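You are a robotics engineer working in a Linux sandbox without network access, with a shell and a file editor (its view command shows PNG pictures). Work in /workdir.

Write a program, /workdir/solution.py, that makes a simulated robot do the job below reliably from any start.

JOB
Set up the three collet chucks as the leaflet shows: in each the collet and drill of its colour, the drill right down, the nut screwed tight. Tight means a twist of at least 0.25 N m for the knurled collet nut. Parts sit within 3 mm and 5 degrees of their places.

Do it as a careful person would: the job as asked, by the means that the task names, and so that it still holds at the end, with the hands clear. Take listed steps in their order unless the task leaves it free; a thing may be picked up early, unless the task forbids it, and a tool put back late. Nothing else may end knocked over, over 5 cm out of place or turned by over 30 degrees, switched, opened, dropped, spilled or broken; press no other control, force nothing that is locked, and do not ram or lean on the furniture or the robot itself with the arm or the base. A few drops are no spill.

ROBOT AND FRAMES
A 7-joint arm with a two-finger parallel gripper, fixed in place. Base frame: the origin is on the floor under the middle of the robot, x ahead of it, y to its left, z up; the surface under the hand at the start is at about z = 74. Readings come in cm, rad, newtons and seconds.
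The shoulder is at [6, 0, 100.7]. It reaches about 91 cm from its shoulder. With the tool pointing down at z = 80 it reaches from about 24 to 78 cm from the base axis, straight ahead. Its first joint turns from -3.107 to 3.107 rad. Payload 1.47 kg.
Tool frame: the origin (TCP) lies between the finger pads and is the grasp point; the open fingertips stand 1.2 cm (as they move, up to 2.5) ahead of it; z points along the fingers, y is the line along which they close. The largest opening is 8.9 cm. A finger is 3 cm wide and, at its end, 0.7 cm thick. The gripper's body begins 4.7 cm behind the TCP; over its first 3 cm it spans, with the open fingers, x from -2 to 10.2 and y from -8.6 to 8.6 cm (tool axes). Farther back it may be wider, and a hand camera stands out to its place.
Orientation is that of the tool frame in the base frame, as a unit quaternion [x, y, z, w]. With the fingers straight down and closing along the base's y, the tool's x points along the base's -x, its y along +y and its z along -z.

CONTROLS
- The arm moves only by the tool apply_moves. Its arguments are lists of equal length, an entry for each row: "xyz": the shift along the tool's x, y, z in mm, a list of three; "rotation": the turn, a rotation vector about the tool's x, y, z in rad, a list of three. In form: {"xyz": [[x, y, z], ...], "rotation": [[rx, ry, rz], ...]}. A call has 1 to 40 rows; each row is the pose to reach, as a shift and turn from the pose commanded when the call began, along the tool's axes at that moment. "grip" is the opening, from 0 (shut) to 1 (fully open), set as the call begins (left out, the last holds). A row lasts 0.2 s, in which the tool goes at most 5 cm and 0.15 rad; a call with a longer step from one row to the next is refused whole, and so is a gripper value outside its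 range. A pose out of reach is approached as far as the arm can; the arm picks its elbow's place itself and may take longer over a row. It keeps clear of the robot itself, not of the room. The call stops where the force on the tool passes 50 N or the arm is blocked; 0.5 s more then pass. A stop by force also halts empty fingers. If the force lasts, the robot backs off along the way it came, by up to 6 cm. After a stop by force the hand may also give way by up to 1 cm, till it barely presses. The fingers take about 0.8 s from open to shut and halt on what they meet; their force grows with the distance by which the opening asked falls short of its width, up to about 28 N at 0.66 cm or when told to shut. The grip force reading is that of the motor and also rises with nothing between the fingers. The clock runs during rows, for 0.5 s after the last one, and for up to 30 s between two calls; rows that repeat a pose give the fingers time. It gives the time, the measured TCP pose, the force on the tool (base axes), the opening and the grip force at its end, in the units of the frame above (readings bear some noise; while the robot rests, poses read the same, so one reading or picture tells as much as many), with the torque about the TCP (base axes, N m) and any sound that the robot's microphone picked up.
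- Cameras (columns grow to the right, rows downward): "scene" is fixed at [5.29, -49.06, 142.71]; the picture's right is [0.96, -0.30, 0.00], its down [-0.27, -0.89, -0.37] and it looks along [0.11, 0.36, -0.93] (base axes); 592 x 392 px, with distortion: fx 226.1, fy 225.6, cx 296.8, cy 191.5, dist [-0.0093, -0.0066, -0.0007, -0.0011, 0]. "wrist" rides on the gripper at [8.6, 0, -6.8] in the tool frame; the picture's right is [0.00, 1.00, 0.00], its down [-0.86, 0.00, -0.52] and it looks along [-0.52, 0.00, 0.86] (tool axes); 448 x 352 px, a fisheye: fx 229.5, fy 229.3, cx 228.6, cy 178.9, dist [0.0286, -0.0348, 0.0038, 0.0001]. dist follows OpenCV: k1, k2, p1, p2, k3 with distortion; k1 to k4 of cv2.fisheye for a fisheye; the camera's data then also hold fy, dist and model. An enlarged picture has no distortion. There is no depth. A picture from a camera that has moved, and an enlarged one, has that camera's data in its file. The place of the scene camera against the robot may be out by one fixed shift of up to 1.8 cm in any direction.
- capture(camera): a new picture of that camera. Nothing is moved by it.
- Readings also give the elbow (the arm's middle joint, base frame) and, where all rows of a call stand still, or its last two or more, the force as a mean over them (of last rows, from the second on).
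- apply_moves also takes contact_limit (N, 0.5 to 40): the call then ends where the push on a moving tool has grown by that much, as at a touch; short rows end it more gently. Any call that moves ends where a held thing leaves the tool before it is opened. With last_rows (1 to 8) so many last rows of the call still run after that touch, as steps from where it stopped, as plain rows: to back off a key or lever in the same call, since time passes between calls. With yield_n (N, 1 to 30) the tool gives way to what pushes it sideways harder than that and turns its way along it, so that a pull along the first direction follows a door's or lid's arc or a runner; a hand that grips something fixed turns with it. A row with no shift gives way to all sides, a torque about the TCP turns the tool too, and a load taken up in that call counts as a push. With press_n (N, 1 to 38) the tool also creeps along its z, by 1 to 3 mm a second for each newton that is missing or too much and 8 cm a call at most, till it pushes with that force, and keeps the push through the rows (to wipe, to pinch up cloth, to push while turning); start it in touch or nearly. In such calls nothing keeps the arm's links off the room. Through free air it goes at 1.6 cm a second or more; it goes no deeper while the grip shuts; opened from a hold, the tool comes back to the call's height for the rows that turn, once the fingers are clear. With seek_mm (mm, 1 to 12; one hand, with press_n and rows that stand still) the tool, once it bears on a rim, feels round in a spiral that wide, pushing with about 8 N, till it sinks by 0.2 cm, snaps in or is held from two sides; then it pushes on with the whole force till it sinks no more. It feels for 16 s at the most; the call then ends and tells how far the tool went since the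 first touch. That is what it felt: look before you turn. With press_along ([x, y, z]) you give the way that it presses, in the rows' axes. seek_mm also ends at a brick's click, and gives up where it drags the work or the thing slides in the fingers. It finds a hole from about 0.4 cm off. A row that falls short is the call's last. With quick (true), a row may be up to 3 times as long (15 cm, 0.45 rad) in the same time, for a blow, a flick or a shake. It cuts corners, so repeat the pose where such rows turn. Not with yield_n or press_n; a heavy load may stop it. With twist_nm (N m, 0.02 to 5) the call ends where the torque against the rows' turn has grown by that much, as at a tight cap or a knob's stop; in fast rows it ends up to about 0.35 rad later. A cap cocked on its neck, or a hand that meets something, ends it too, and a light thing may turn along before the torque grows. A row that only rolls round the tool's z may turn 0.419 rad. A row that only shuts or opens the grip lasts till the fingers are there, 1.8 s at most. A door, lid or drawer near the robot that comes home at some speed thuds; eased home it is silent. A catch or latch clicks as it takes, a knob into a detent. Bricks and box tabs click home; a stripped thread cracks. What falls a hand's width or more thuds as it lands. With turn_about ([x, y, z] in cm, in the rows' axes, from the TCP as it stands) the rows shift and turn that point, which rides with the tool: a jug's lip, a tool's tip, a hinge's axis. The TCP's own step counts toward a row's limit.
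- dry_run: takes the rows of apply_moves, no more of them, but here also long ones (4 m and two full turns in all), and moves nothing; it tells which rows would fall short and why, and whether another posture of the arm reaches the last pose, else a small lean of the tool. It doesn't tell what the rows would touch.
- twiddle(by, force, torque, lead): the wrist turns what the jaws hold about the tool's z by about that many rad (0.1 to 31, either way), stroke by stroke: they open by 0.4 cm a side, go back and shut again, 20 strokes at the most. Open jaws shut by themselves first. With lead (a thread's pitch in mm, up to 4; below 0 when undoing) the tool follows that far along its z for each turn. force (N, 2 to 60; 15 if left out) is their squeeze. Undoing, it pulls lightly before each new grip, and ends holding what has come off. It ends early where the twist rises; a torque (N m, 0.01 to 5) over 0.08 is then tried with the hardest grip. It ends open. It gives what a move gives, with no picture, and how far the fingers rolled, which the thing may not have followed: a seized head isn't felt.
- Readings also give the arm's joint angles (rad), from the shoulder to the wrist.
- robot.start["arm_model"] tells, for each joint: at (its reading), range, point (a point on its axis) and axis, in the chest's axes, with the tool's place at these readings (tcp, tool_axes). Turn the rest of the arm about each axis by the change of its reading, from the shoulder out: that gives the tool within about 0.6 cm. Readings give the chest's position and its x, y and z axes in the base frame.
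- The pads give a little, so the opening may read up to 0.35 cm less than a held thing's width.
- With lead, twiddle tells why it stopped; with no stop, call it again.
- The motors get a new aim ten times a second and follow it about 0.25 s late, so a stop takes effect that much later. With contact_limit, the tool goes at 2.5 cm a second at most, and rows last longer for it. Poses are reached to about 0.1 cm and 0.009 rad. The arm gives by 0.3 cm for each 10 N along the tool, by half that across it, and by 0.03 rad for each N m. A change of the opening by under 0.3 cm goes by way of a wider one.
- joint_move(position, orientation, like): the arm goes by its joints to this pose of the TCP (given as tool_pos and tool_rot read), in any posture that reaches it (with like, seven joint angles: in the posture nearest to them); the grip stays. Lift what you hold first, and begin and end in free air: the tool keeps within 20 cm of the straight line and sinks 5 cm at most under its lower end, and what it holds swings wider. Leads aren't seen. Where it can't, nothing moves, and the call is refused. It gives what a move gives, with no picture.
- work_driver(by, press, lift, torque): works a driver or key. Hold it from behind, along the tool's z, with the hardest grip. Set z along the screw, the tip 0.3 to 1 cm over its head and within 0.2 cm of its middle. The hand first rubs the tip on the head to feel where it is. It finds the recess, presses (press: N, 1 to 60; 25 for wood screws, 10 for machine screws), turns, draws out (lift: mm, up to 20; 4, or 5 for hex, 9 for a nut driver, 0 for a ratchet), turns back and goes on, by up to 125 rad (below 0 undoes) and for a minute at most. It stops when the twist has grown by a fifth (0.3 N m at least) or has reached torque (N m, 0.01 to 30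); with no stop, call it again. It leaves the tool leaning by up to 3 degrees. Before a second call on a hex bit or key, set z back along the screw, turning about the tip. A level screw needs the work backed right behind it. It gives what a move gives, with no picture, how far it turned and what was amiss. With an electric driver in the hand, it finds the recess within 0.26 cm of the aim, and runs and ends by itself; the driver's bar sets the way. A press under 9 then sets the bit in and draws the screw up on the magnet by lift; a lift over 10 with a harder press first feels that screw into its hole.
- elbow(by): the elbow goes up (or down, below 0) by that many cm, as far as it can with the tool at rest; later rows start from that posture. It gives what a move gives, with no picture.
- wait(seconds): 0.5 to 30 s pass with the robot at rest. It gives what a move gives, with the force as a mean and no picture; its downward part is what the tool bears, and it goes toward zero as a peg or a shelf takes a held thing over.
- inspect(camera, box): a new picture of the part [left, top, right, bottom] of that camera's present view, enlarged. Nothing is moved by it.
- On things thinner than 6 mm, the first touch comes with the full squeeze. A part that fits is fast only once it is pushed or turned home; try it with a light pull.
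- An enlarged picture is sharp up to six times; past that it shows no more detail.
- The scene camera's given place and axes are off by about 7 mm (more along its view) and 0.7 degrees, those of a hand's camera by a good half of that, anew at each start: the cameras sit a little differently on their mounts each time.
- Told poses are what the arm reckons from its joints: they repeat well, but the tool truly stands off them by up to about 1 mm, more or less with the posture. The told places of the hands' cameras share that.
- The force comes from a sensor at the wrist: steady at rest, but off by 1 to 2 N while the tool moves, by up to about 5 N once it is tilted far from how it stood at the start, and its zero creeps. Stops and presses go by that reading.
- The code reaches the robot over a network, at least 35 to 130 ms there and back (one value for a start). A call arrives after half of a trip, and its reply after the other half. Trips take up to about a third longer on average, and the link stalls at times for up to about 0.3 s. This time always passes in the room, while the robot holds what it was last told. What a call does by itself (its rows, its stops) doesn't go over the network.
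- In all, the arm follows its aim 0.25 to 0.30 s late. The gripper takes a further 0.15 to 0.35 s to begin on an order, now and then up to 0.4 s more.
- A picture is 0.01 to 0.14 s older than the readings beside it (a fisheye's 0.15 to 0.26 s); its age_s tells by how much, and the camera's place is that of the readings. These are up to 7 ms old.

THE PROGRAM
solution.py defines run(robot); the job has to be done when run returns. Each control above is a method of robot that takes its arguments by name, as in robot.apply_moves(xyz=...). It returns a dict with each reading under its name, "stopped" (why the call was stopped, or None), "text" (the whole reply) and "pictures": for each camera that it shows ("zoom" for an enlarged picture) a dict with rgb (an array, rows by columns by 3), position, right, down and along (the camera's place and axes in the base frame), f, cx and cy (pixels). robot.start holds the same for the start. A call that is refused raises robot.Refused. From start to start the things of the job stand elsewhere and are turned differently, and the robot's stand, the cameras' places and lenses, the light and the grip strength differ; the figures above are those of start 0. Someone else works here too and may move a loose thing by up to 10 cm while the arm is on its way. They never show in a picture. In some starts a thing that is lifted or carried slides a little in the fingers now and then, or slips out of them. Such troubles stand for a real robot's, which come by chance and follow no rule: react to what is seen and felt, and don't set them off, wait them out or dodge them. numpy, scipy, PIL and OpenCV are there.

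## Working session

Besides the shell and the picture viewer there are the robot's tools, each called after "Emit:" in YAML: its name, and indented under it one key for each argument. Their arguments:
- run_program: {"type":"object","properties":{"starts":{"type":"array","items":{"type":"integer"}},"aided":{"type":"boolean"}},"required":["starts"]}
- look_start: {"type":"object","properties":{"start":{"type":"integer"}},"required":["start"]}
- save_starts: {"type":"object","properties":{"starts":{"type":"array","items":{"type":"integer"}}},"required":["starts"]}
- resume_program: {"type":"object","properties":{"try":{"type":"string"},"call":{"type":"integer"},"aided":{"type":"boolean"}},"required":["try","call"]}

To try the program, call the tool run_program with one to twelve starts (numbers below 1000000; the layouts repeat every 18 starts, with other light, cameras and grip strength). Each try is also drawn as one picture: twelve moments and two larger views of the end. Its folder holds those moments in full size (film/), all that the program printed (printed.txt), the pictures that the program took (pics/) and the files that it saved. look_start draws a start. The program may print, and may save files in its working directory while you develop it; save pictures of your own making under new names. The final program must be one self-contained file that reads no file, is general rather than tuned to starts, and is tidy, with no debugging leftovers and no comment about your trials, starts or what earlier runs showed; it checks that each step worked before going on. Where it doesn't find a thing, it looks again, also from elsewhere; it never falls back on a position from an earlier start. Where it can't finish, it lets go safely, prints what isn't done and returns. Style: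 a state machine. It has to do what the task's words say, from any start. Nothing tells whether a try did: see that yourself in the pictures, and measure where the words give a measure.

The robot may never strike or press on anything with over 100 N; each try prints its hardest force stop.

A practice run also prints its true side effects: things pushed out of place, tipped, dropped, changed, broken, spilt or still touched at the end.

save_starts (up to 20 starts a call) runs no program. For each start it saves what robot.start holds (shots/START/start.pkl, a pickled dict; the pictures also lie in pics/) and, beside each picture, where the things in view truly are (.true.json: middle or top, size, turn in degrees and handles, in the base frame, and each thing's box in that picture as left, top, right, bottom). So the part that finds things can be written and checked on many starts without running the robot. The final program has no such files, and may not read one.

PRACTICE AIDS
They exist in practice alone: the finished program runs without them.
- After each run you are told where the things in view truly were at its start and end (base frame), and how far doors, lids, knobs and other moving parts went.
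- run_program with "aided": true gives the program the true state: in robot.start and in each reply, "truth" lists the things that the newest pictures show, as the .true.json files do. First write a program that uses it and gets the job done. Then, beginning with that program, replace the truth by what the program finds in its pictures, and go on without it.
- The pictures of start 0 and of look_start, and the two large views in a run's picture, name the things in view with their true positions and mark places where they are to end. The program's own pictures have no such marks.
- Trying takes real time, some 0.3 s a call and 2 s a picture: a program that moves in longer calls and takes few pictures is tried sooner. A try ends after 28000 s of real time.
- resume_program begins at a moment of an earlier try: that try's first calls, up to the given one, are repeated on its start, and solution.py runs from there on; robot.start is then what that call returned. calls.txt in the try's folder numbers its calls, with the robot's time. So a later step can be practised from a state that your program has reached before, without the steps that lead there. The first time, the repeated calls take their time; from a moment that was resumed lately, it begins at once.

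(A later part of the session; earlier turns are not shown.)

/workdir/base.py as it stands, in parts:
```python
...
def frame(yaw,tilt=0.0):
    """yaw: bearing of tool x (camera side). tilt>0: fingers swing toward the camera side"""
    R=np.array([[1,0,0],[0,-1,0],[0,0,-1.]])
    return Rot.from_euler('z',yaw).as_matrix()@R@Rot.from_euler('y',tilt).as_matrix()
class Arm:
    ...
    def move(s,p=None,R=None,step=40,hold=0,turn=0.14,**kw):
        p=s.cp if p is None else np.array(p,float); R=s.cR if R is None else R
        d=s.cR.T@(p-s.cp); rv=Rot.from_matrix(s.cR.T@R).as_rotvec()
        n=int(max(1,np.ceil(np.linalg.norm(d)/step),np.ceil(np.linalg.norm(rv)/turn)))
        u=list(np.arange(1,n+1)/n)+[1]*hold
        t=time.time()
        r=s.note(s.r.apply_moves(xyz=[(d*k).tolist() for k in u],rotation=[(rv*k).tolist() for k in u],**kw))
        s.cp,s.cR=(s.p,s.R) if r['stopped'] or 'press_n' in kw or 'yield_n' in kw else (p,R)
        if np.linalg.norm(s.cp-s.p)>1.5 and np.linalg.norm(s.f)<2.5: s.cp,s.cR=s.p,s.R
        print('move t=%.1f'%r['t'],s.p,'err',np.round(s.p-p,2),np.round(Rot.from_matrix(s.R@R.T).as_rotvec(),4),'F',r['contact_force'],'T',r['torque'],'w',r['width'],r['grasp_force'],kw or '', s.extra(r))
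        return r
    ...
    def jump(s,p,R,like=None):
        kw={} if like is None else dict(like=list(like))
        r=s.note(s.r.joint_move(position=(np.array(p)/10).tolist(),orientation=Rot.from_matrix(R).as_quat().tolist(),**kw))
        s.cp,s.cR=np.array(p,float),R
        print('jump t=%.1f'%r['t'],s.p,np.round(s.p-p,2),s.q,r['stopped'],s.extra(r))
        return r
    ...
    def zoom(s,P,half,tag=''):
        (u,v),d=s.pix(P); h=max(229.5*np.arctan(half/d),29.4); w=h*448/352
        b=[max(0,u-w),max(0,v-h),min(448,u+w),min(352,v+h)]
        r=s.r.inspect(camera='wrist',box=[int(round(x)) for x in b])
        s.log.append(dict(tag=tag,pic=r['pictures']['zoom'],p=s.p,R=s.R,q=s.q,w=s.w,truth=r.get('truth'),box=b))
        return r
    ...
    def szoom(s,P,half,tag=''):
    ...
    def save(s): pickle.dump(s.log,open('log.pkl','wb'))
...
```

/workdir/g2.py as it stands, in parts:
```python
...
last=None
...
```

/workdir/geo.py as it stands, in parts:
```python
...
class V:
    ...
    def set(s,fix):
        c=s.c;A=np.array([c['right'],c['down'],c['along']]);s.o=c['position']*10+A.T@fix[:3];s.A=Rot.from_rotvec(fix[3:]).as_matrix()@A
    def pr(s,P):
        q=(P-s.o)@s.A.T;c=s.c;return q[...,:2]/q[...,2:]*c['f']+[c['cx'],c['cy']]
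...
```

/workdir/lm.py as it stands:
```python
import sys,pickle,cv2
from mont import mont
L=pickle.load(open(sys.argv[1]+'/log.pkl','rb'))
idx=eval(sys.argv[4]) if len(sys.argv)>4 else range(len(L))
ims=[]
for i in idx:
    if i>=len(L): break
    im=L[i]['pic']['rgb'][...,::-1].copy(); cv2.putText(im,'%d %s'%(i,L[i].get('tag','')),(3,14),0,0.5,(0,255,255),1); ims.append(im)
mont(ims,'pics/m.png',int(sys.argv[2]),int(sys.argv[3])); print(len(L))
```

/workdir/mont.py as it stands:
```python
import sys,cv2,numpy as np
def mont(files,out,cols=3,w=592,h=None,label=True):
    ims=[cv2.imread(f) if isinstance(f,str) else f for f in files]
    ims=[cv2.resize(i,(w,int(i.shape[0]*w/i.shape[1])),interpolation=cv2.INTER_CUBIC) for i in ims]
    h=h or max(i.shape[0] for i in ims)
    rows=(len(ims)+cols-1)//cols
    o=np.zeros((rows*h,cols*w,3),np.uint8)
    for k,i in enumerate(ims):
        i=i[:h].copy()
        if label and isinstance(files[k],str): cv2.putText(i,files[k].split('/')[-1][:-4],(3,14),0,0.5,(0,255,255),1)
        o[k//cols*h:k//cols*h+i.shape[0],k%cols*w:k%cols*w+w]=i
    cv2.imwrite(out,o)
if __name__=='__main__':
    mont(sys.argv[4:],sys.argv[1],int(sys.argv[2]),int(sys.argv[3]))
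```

```bash
cd /workdir
cat base.py | sed "s/        print('move t/        (np.linalg.norm(s.p-p)>2 or 'grip' in kw and not kw['grip']) and print(s.q.round(1),'move t/" > solution.py; cat >> solution.py <<'E'
Z=np.array([0,0,1.])
def look(a,P,yaw,tilt=0,d=110,off=50):
    R=frame(yaw,tilt); a.move(np.array(P)-R[:,2]*d+R[:,0]*off,R)
def shots(a,i,half):
    c=np.array(a.last['truth'][i]['centre'])*10; t=a.last['truth'][i]; print(t['name'],t['centre'],t['tilt'])
    for yaw in (1.6,0,-1.6):
        look(a,c,yaw); a.zoom(c,half,t['name'])
    look(a,c,0,d=170)
def flip(a,i,G,G2,yaw,yaw2,g,up=70):
    R=frame(yaw,-0.45);R2=frame(yaw2,1.12)
    p=G-12*R[:,2];p2=G2-12*R2[:,2]
    a.move([p[0],p[1],a.cp[2]],R,grip=g);a.move(p-50*R[:,2],R);a.move(p,step=5,contact_limit=5);a.move(grip=0)
    a.move(p+up*Z);a.move([p2[0],p2[1],p[2]+up],R2);a.move(p2+15*Z);a.move(p2-3*Z,step=3,contact_limit=4);a.szoom(p2+40*Z,130)
    a.move(grip=g);a.move(a.cp+120*Z);a.move(a.cp+40*Z,frame(yaw2),grip=1)
def run(robot):
    a=Arm(robot)
    pos=lambda i: np.array(a.last['truth'][i]['centre'])*10
    a.jump([450,0,950],frame(1.57),like=[0,0,0,1.5,0,1.5,-1.5])
    S=np.array([420,-120,0.])
    flip(a,2,pos(2),S+753*Z,0.5,1.57,0.45);shots(a,2,32)
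    flip(a,2,pos(2)+7*Z,S+[0,0,760],1.57,1.57,0.45);shots(a,2,32)
    S=np.array([400,150,0.])
    flip(a,8,pos(8)+6*Z,S+763*Z,1.9,1.57,0.68);shots(a,8,35)
    flip(a,8,pos(8),S+754*Z,1.57,1.57,0.68);shots(a,8,35)
    for k,i in enumerate((3,5,1)):
        S=np.array([350+55*k,-300,0.]);c=pos(i);c[2]=820
        a.move([480,-350,980])
        flip(a,i,c,S+745*Z,0.3 if i==3 else -2.6,-1.57 if i!=3 else 1.57,0.3,up=100);a.move(R=frame(0));shots(a,i,65)
    a.save()
E
```

```text
(no output)
```

Emit:
run_program:
  starts: [34]
  aided: true

```text
start 34: the program ran to its end; ended at 250 s after 140 calls; force stops 0; side effects: none; picture: runs/013_start34/film.png
truly, at the start (base frame, cm): red-banded collet middle [43.7, 1.5, 76.0], turned -138.0 degrees; red-banded drill middle [56.3, -49.8, 79.3], turned -93.0 degrees; yellow-banded collet middle [39.2, 8.6, 76.0], turned -4.0 degrees; yellow-banded drill middle [56.9, -38.8, 79.9], turned -93.0 degrees; blue-banded collet middle [53.0, 0.7, 76.0], turned -164.0 degrees; blue-banded drill middle [56.6, -44.3, 80.4], turned -93.0 degrees; knurled collet nut middle [61.3, 5.4, 75.4], turned -72.0 degrees; knurled collet nut middle [74.8, 12.7, 75.4], turned 15.0 degrees; knurled collet nut middle [67.8, 23.3, 75.4], turned 117.0 degrees
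truly, at the end (base frame, cm): red-banded collet middle [43.7, 1.5, 76.0], turned -138.0 degrees; red-banded drill middle [46.0, -32.6, 74.4], turned 0.0 degrees; yellow-banded collet middle [32.0, 9.7, 75.3], turned -127.0 degrees; yellow-banded drill middle [34.9, -27.9, 74.5], turned -1.0 degrees; blue-banded collet middle [53.0, 0.7, 76.0], turned -164.0 degrees; blue-banded drill middle [56.6, -44.4, 80.4], turned -93.0 degrees; knurled collet nut middle [61.3, 5.4, 75.4], turned -72.0 degrees; knurled collet nut middle [39.9, 15.0, 75.4], turned -94.0 degrees; drill stand middle [56.6, -44.4, 75.6], turned -93.0 degrees; leaflet middle [87.5, -18.8, 87.3], turned -77.0 degrees
  103.47] [-0.443  -0.1214  1.9334] F [0.4, 0.2, 0.2] T [-0.02, 0.05, -0.02] w 2.73 0.0  ['out of reach, approached as far as the arm can: row 1 (row 1: joint 1 at its end (1 is at the shoulder); short']
[-3.1 -1.1  1.6  1.3  1.1  1.8 -0.7] move t=180.4 [ 502.3 -372.5  976.3] err [-59.23  74.19 145.49] [ 0.     -0.0006  0.0082] F [0.0, -0.2, 0.4] T [0.03, -0.02, -0.01] w 2.73 0.1 {'contact_limit': 5} ['out of reach, approached as far as the arm can: row 2 (row 2: joint 1 at its end (1 is at the shoulder); short']
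[-3.1 -1.1  1.6  1.3  1.1  1.8 -0.7] move t=181.7 [ 502.4 -372.5  976.2] err [ 0.1  0.  -0.1] [0. 0. 0.] F [0.4, 0.2, 0.4] T [-0.03, 0.06, 0.0] w 0.0 21.2 {'grip': 0} ['mean force: [0.28, 0.09, 0.43]']
[-3.1 -1.1  1.6  1.3  1.1  1.8 -0.7] move t=182.5 [ 502.4 -372.5  976.2] err [-59.13  74.19  45.39] [0. 0. 0.] F [0.3, 0.3, 0.6] T [-0.05, 0.03, -0.01] w 0.0 21.0  ['out of reach, approached as far as the arm can: row 1 (row 1: joint 1 at its end (1 is at the shoulder); short']
[-1.9 -1.7  2.1  2.4  1.3  0.3  0.8] move t=188.4 [ 404.9 -290.1  763.6] err [-0.09 -0.9  16.37] [-0.0062 -0.0012 -0.    ] F [-0.3, 2.0, -0.3] T [-0.26, -0.03, 0.05] w 0.0 21.1 {'contact_limit': 4} ['stopped in row 3: the force on the tool changed by as much as was asked; the commanded pose now lies on the ro']
blue-banded drill [56.6, -44.4, 80.4] 0
[-0.8  1.2  0.7  0.4 -0.6  1.6 -0.7] move t=203.6 [ 611.1 -441.2  913.6] err [-4.9  2.8 -0.4] [-0.002  0.     0.102] F [0.8, 0.6, 0.0] T [-0.09, 0.1, 0.0] w 8.89 0.1  ['out of reach, approached as far as the arm can: row 12 (row 12: the arm is stretched; short by 0.6 cm and 0.10']
[-0.8  1.1  0.3  0.4 -0.3  1.6  0.6] move t=208.5 [ 571.8 -484.5  923.4] err [-44.2 -40.5 -50.6] [ 0.0022 -0.0043 -1.3298] F [0.6, 0.4, 0.0] T [-0.06, 0.08, -0.02] w 8.89 0.0  ['out of reach, approached as far as the arm can: row 3 (row 3: the arm is stretched; short by 0.8 cm and 0.14 r']
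[-1.1  1.   0.4  1.   0.1  1.1  1.6] move t=219.6 [ 559.4 -501.9  830.9] err [ 0.87 -0.21  0.09] [-0.0011  0.002  -0.0039] F [0.2, 0.5, 0.2] T [-0.05, 0.04, -0.02] w 0.79 27.8 {'grip': 0} ['mean force: [0.18, 0.4, 0.33]']
[-0.5  0.6  0.3  2.3 -1.7  1.2  2.7] move t=227.8 [ 460.1 -289.5  764.5] err [ 0.11 -0.3  17.27] [ 0.0021 -0.0008 -0.002 ] F [-0.9, 1.6, -0.3] T [-0.22, 0.0, 0.06] w 0.79 28.2 {'contact_limit': 4} ['stopped in row 2: the force on the tool changed by as much as was asked; the commanded pose now lies on the ro']
red-banded drill [46.0, -32.6, 74.4] 90
```

```bash
cd /workdir; d=$(ls -d runs/* | tail -1); echo $d; cut -c1-150 $d/printed.txt | head -16; python3 lm.py $d 6 320 "[0,1,2,4,5,6,8,9,10,12,13,14,16,17,18,20,21,22,24,25,26]"
```

```text
runs/013_start34
jump t=2.0 [ 4.505e+02 -1.000e-01  9.496e+02] [ 0.5 -0.1 -0.4] [ 0.14  -0.241 -0.131  2.342 -0.038  1.045 -1.536] None 
[ 0.2  0.3  0.1  2.3 -0.1  1.  -0.1] move t=10.3 [397.1  88.1 770.6] err [ 0.52 -0.4  -0.21] [ 0.     -0.0006 -0.0025] F [0.6, -0.1, -0.6] T [-0.04, 0
[-0.  -0.1 -0.2  2.6  0.4  0.8 -1.5] move t=13.5 [406.9 -16.4 840. ] err [-13.09 114.4   -0.81] [-0.7564  0.4565 -0.4632] F [0.3, -4.4, -0.3] T [0.4, 
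[-0.2  0.2 -0.3  2.4  0.5  0.8 -1.8] move t=15.1 [ 421.4 -127.3  773.8] err [1.41 3.5  0.57] [-0.0023 -0.0011  0.0117] F [0.4, -0.2, 0.6] T [-0.01, 0.
[-0.2  0.2 -0.3  2.4  0.5  0.8 -1.8] move t=16.6 [ 420.9 -128.4  767.9] err [ 0.91  2.4  12.67] [-0.0021 -0.0008 -0.001 ] F [0.8, -0.1, 0.8] T [-0.03,
yellow-banded collet [40.2, 7.1, 75.3] 90
[ 0.2  0.2  0.2  2.5 -0.6  0.8 -0.6] move t=41.7 [401.3  77.1 770.8] err [-0.7   0.88 -0.01] [0.0036 0.0045 0.0012] F [-0.4, 0.9, -0.3] T [-0.15, -0.0
[-0.4  0.8 -0.4  1.9  0.9  1.7 -2.9] move t=49.0 [ 420.  -130.5  764.3] err [0.01 0.3  2.07] [ 0.0011 -0.      0.0008] F [0.8, 0.3, 0.7] T [0.02, 0.04
yellow-banded collet [32.0, 9.7, 75.3] 90
[ 0.3  1.   0.4  1.2 -0.8  1.2 -1. ] move t=77.6 [675.7 239.  770.2] err [-0.61  1.06 -0.61] [0.0017 0.0005 0.003 ] F [-0.4, 0.5, 0.0] T [-0.09, -0.03
[-1.4  1.1  1.1  2.6  0.2  0.5 -2.1] move t=85.1 [400.9 139.7 769. ] err [0.91 0.5  3.77] [ 0.0011 -0.0009 -0.0031] F [1.7, 0.2, 0.0] T [0.03, 0.06, 0
knurled collet nut [40.2, 15.5, 76.3] 90
[-1.9 -0.3  2.5  2.4 -0.3  0.8 -0.7] move t=110.6 [401.7 159.6 773.8] err [-0.3  -0.62 -0.01] [ 0.0009 -0.0045  0.0004] F [-0.1, 0.6, -0.1] T [-0.09, 
[-1.4  1.   1.1  2.6  0.3  0.5 -2.2] move t=117.5 [399.7 139.1 763.8] err [-0.29 -0.1   7.57] [-0.0033  0.0004  0.0027] F [1.3, -0.1, 0.1] T [-0.01, 0
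knurled collet nut [39.9, 15.0, 75.4] 180
[-1.6  0.5  1.2  1.7 -0.5  1.3 -0.4] move t=136.7 [ 480.1 -351.5  978.4] err [ 0.1 -1.5 -1.6] [ 0.004 -0.006  0.   ] F [0.9, 0.3, 0.4] T [-0.07, 0.13,
28
```

View /workdir/pics/m.png

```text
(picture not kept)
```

```bash
cd /workdir; sed -n '2,4p;7,8p' runs/013_start34/printed.txt | cut -c1-60,130-330; head -12 runs/013_start34/calls.txt | tr '\n' ';'; cat > g3.py <<'E'
from geo import *
from mont import mont
np.set_printoptions(suppress=True,linewidth=200)
L=pickle.load(open('runs/013_start34/log.pkl','rb'));x=np.load('fix34.npy')
def rect(v,o,e1,e2,r1,r2,s,gam=1):
    a,b=np.meshgrid(np.arange(*r1,1/s),np.arange(*r2,1/s));u=v.pr(o+a[...,None]*e1+b[...,None]*e2).astype(np.float32)
    im=cv2.remap(v.rgb[...,::-1],u[...,0],u[...,1],cv2.INTER_CUBIC);im=(255*(im/255)**gam).astype(np.uint8)
    st=5 if s>6 else 10
    for k in range(int(np.ceil(r1[0]/st))*st,int(r1[1]),st):
        X=int((k-r1[0])*s);im[::4,X]=255
        if k%(2*st)==0:cv2.putText(im,str(k),(X+2,12),0,.4,(0,255,255))
    for k in range(int(np.ceil(r2[0]/st))*st,int(r2[1]),st):
        Y=int((k-r2[0])*s);im[Y,::4]=255
        if k%(2*st)==0:cv2.putText(im,str(k),(2,Y-2),0,.4,(0,255,255))
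    return im
X,Y,Z=np.eye(3)
tr=lambda i:np.array([t for t in L[i]['truth'] if t['name']==L[i]['tag']][0]['centre'])*10
a=[rect(V(L[i]['pic'],x[:6]),tr(i),Y,X,(-62,62),(-10,10),12) for i in (18,26)]
L=pickle.load(open('runs/012_start34/log.pkl','rb'))
C=np.array([609.9,-190.1,740]);e=np.array([.003,1,0]);n=np.array([1,-.003,0])
L4=pickle.load(open('runs/003_start16/pics/008_zoom.json','rb')) if 0 else None
b=[rect(V(L[12]['pic'],x[:6]),C+h*Z,e,n,(-150,147.6),(-55,55),5,.7) for h in (8,)]
b+=[rect(V(L[4]['pic'],x[:6]),C-36*n,e,-Z,(-150,147.6),(-70,25),5,.7)]
w=min(i.shape[1] for i in a+b)
cv2.imwrite('pics/m.png',np.vstack([i[:,:w] for i in a+b]))
E
python3 g3.py
```

```text
[ 0.2  0.3  0.1  2.3 -0.1  1.  -0.1] move t=10.3 [397.1  88..1, -0.6] T [-0.04, 0.06, 0.0] w 2.6 27.8 {'grip': 0} ['mean force: [0.16, 0.04, -0.55]']
[-0.  -0.1 -0.2  2.6  0.4  0.8 -1.5] move t=13.5 [406.9 -16. -4.4, -0.3] T [0.4, 0.08, -0.01] w 0.0 21.8  ['stopped in row 8: the held thing left the tool; the commanded pose is now the measured one']
[-0.2  0.2 -0.3  2.4  0.5  0.8 -1.8] move t=15.1 [ 421.4 -12.2, 0.6] T [-0.01, 0.05, 0.01] w 0.0 21.2  
[ 0.2  0.2  0.2  2.5 -0.6  0.8 -0.6] move t=41.7 [401.3  77. -0.3] T [-0.15, -0.05, 0.03] w 0.0 22.3 {'grip': 0} ['mean force: [-0.36, 0.65, -0.3]']
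[-0.4  0.8 -0.4  1.9  0.9  1.7 -2.9] move t=49.0 [ 420.  -133, 0.7] T [0.02, 0.04, 0.13] w 0.0 23.0 {'contact_limit': 4} ['stopped in row 6: the force on the tool changed by as much as was asked; the commanded pose now lies on the ro']
1 2.0 s joint_move;2 4.5 s apply_moves;3 6.0 s apply_moves;4 8.8 s apply_moves;5 10.3 s apply_moves;6 11.3 s apply_moves;7 13.5 s apply_moves;8 15.1 s apply_moves;9 16.6 s apply_moves;10 16.7 s inspect;11 18.1 s apply_moves;12 19.6 s apply_moves;
```

View /workdir/pics/m.png

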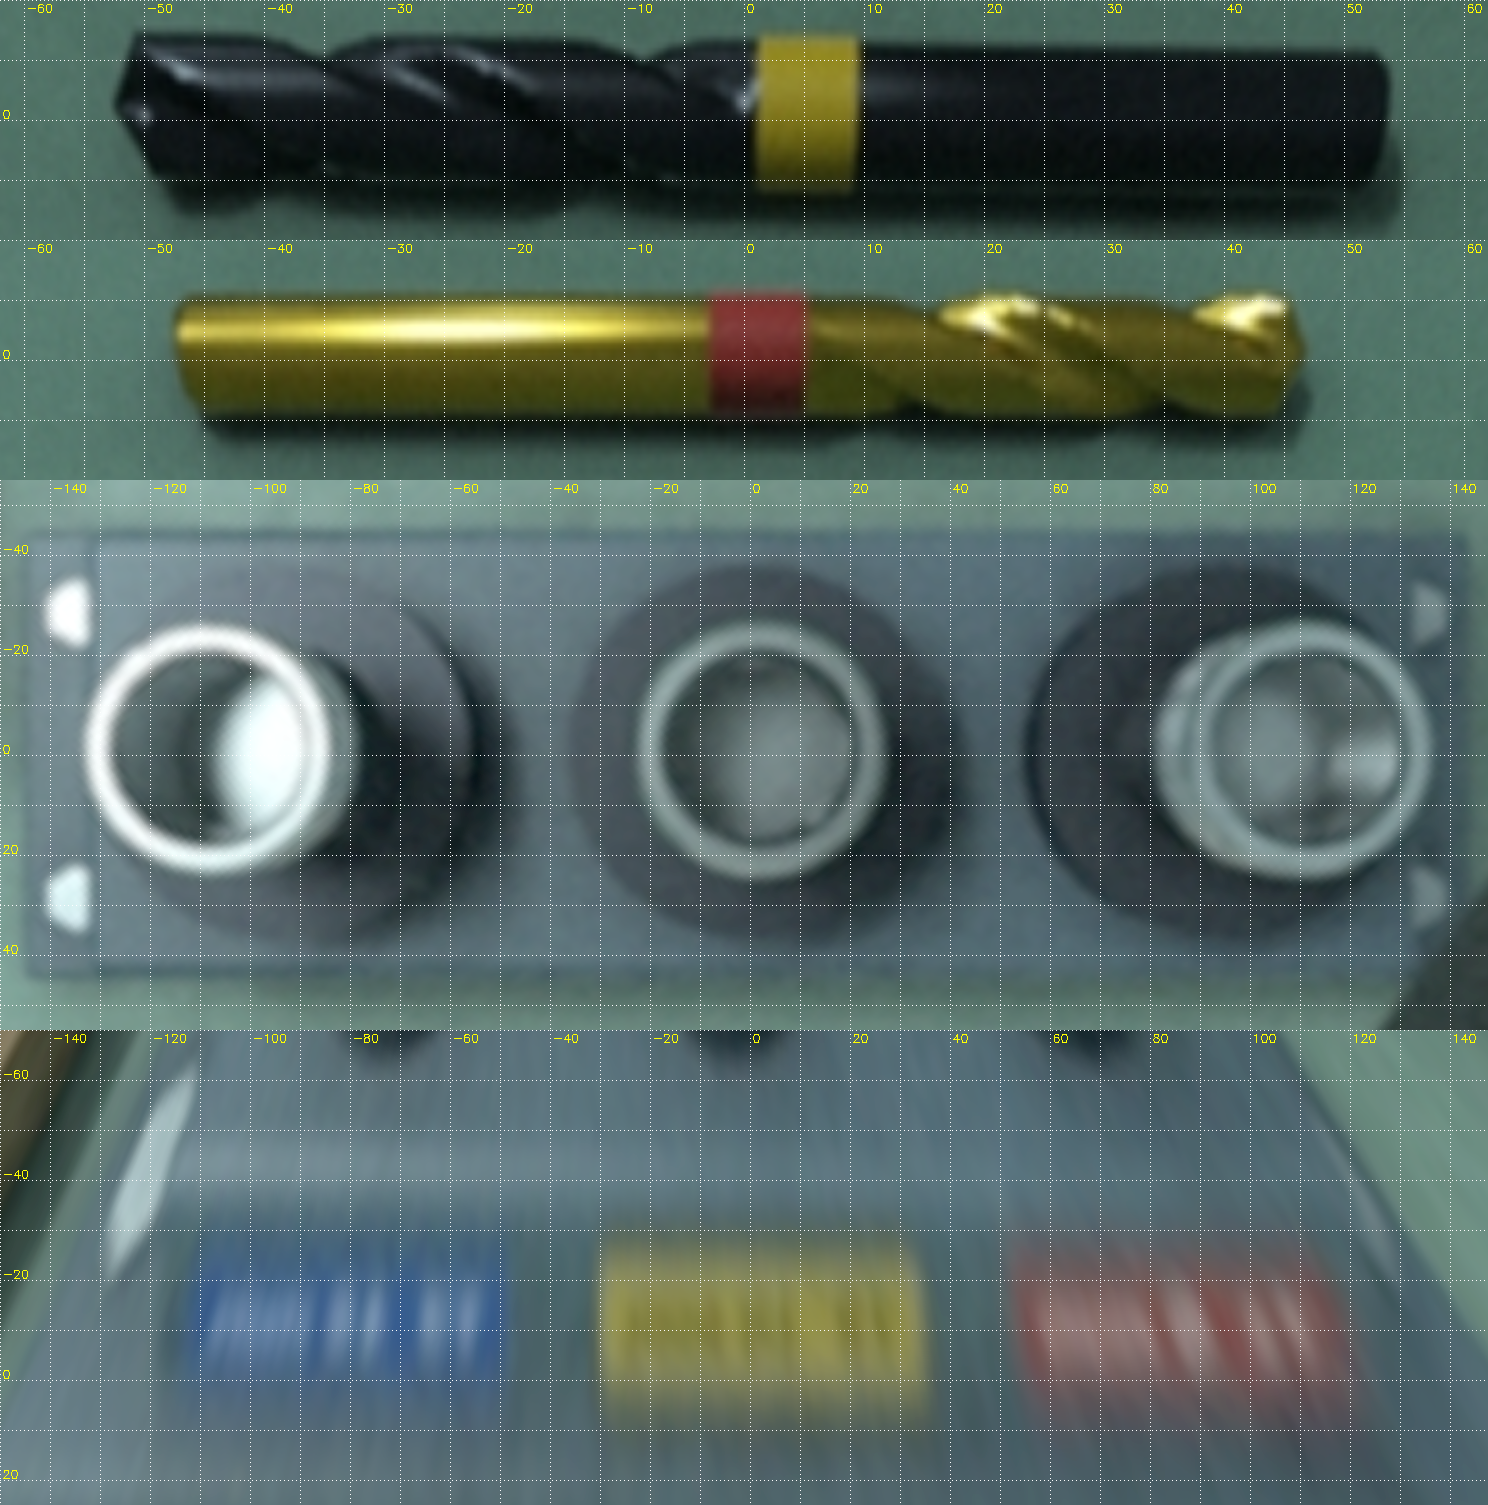

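```bash
cd /workdir; cat > g4.py <<'E'
from geo import *
import json
np.set_printoptions(suppress=True,linewidth=200)
def load(f):
    c={k:np.array(v) if isinstance(v,list) else v for k,v in json.load(open(f+'.json')).items()};c['rgb']=cv2.imread(f+'.png')[...,::-1];return c
c=load('runs/003_start16/pics/008_zoom');v=V(c)
C=np.array([609.9,-190.1,740]);e=np.array([.003,1,0]);n=np.array([1,-.003,0]);Z=np.eye(3)[2]
W=lambda u,w,h:C+u*e+w*n+h*Z
px=np.array([(790,828),(878,889),(977,958),(978,1098),(1057,1022),(1002,1172),(1090,1084),(680,903),(882,1031),(962,1093),(961,1114),(882,1053),(793,961),(862,1014),(861,1035),(795,983)])-[592,786]
def res(x):
    v.set(np.r_[x[:3],0,0,0]);bl,bw,bh,ph,lw,l1,l0=x[3:]
    P=[W(77.4,0,96),W(0,0,96),W(-77.4,0,96),W(-bl,-bw,bh),W(-bl,bw,bh),W(-145,-45,ph),W(-145,45,ph),W(145,-45,ph)]+[W(k+s*lw,-bw,h) for k in (-77.4,0) for s,h in ((1,l1),(-1,l1),(-1,l0),(1,l0))]
    return (v.pr(np.array(P))-px).ravel()
r=least_squares(res,[0,0,0,118,39,44,8,30,35,15]);print(r.x.round(1),r.fun.round(0))
fix=np.r_[r.x[:3],0,0,0]
v=V(load('runs/003_start16/pics/001_zoom'),fix)
px=np.array([(57,246),(395,388),(527,110),(131,18)])
def res(x):
    a=np.array([np.cos(x[2]),np.sin(x[2]),0]);b=np.cross(Z,a);o=np.array([x[0],x[1],741]);t=b*x[3]+Z*x[4]
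    return (v.pr(np.array([o-x[5]*a,o+x[5]*a,o+x[5]*a+t,o-x[5]*a+t]))-px).ravel()
r=least_squares(res,[790,-200,-1.34,120,265,210]);print(r.x.round(2),r.fun.round(0))
# hand from run 004 / 012 scene zooms
L=pickle.load(open('runs/004_start16/log.pkl','rb'))
def plane(i,pts,axis,val,s=592/448):
    l=L[i];v=V(l['pic'],fix);c=v.c;o=l['R'].T@(v.o-l['p']);out=[]
    for u in np.array(pts)*s:
        d=l['R'].T@v.A.T@np.array([(u[0]-c['cx'])/c['f'],(u[1]-c['cy'])/c['f'],1]);out.append(o+d*(val-o[axis])/d[axis])
    return np.round(out).tolist()
from mont import mont
def rect(l,fix,o,e1,e2,r1,r2,s):
    v=V(l['pic'],fix);a,b=np.meshgrid(np.arange(*r1,1/s),np.arange(*r2,1/s));u=v.pr(l['p']+(np.array(o)+a[...,None]*e1+b[...,None]*e2)@l['R'].T).astype(np.float32)
    im=cv2.remap(v.rgb[...,::-1],u[...,0],u[...,1],cv2.INTER_CUBIC);im=(255*(im/255)**.7).astype(np.uint8)
    for k in range(r1[0],r1[1],20): X=int((k-r1[0])*s);im[::4,X]=(0,0,255);cv2.putText(im,str(k),(X+2,12),0,.4,(0,0,255))
    for k in range(r2[0],r2[1],20): Y=int((k-r2[0])*s);im[Y,::4]=(0,0,255);cv2.putText(im,str(k),(2,Y-2),0,.4,(0,0,255))
    return im
X,Y,Z=np.eye(3)
print(L[15]['R'].T@(V(L[15]['pic']).o-L[15]['p']))
a=[rect(L[15],fix,[0,0,0],X,Z,(-80,140),(-160,40),2.6)]
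L=pickle.load(open('runs/012_start34/log.pkl','rb'))
a+=[rect(L[i],np.zeros(6),[0,0,0],Y,Z,(-100,100),(-160,40),2.6) for i in (50,52)]
cv2.imwrite('pics/m.png',np.hstack(a))
E
python3 g4.py
```

```text
[-11.1 -22.1  -2.4 116.9  40.   39.9   3.2  30.1  35.1  14. ] [-1.  0. -0. -0.  1.  0. -1.  0.  1. -0.  0. -0. -1. -3. -3.  3.  2.  0.  1.  0. -3.  0. -1. -1.  2. -0.  1.  1. -0.  1. -1. -1.]
[ 780.68 -213.71   -1.36  154.46  260.87  211.86] [ 0. -0. -0.  0.  0. -1. -0.  1.]
[ -55.64314829 -452.8928829  -334.93074907]
```

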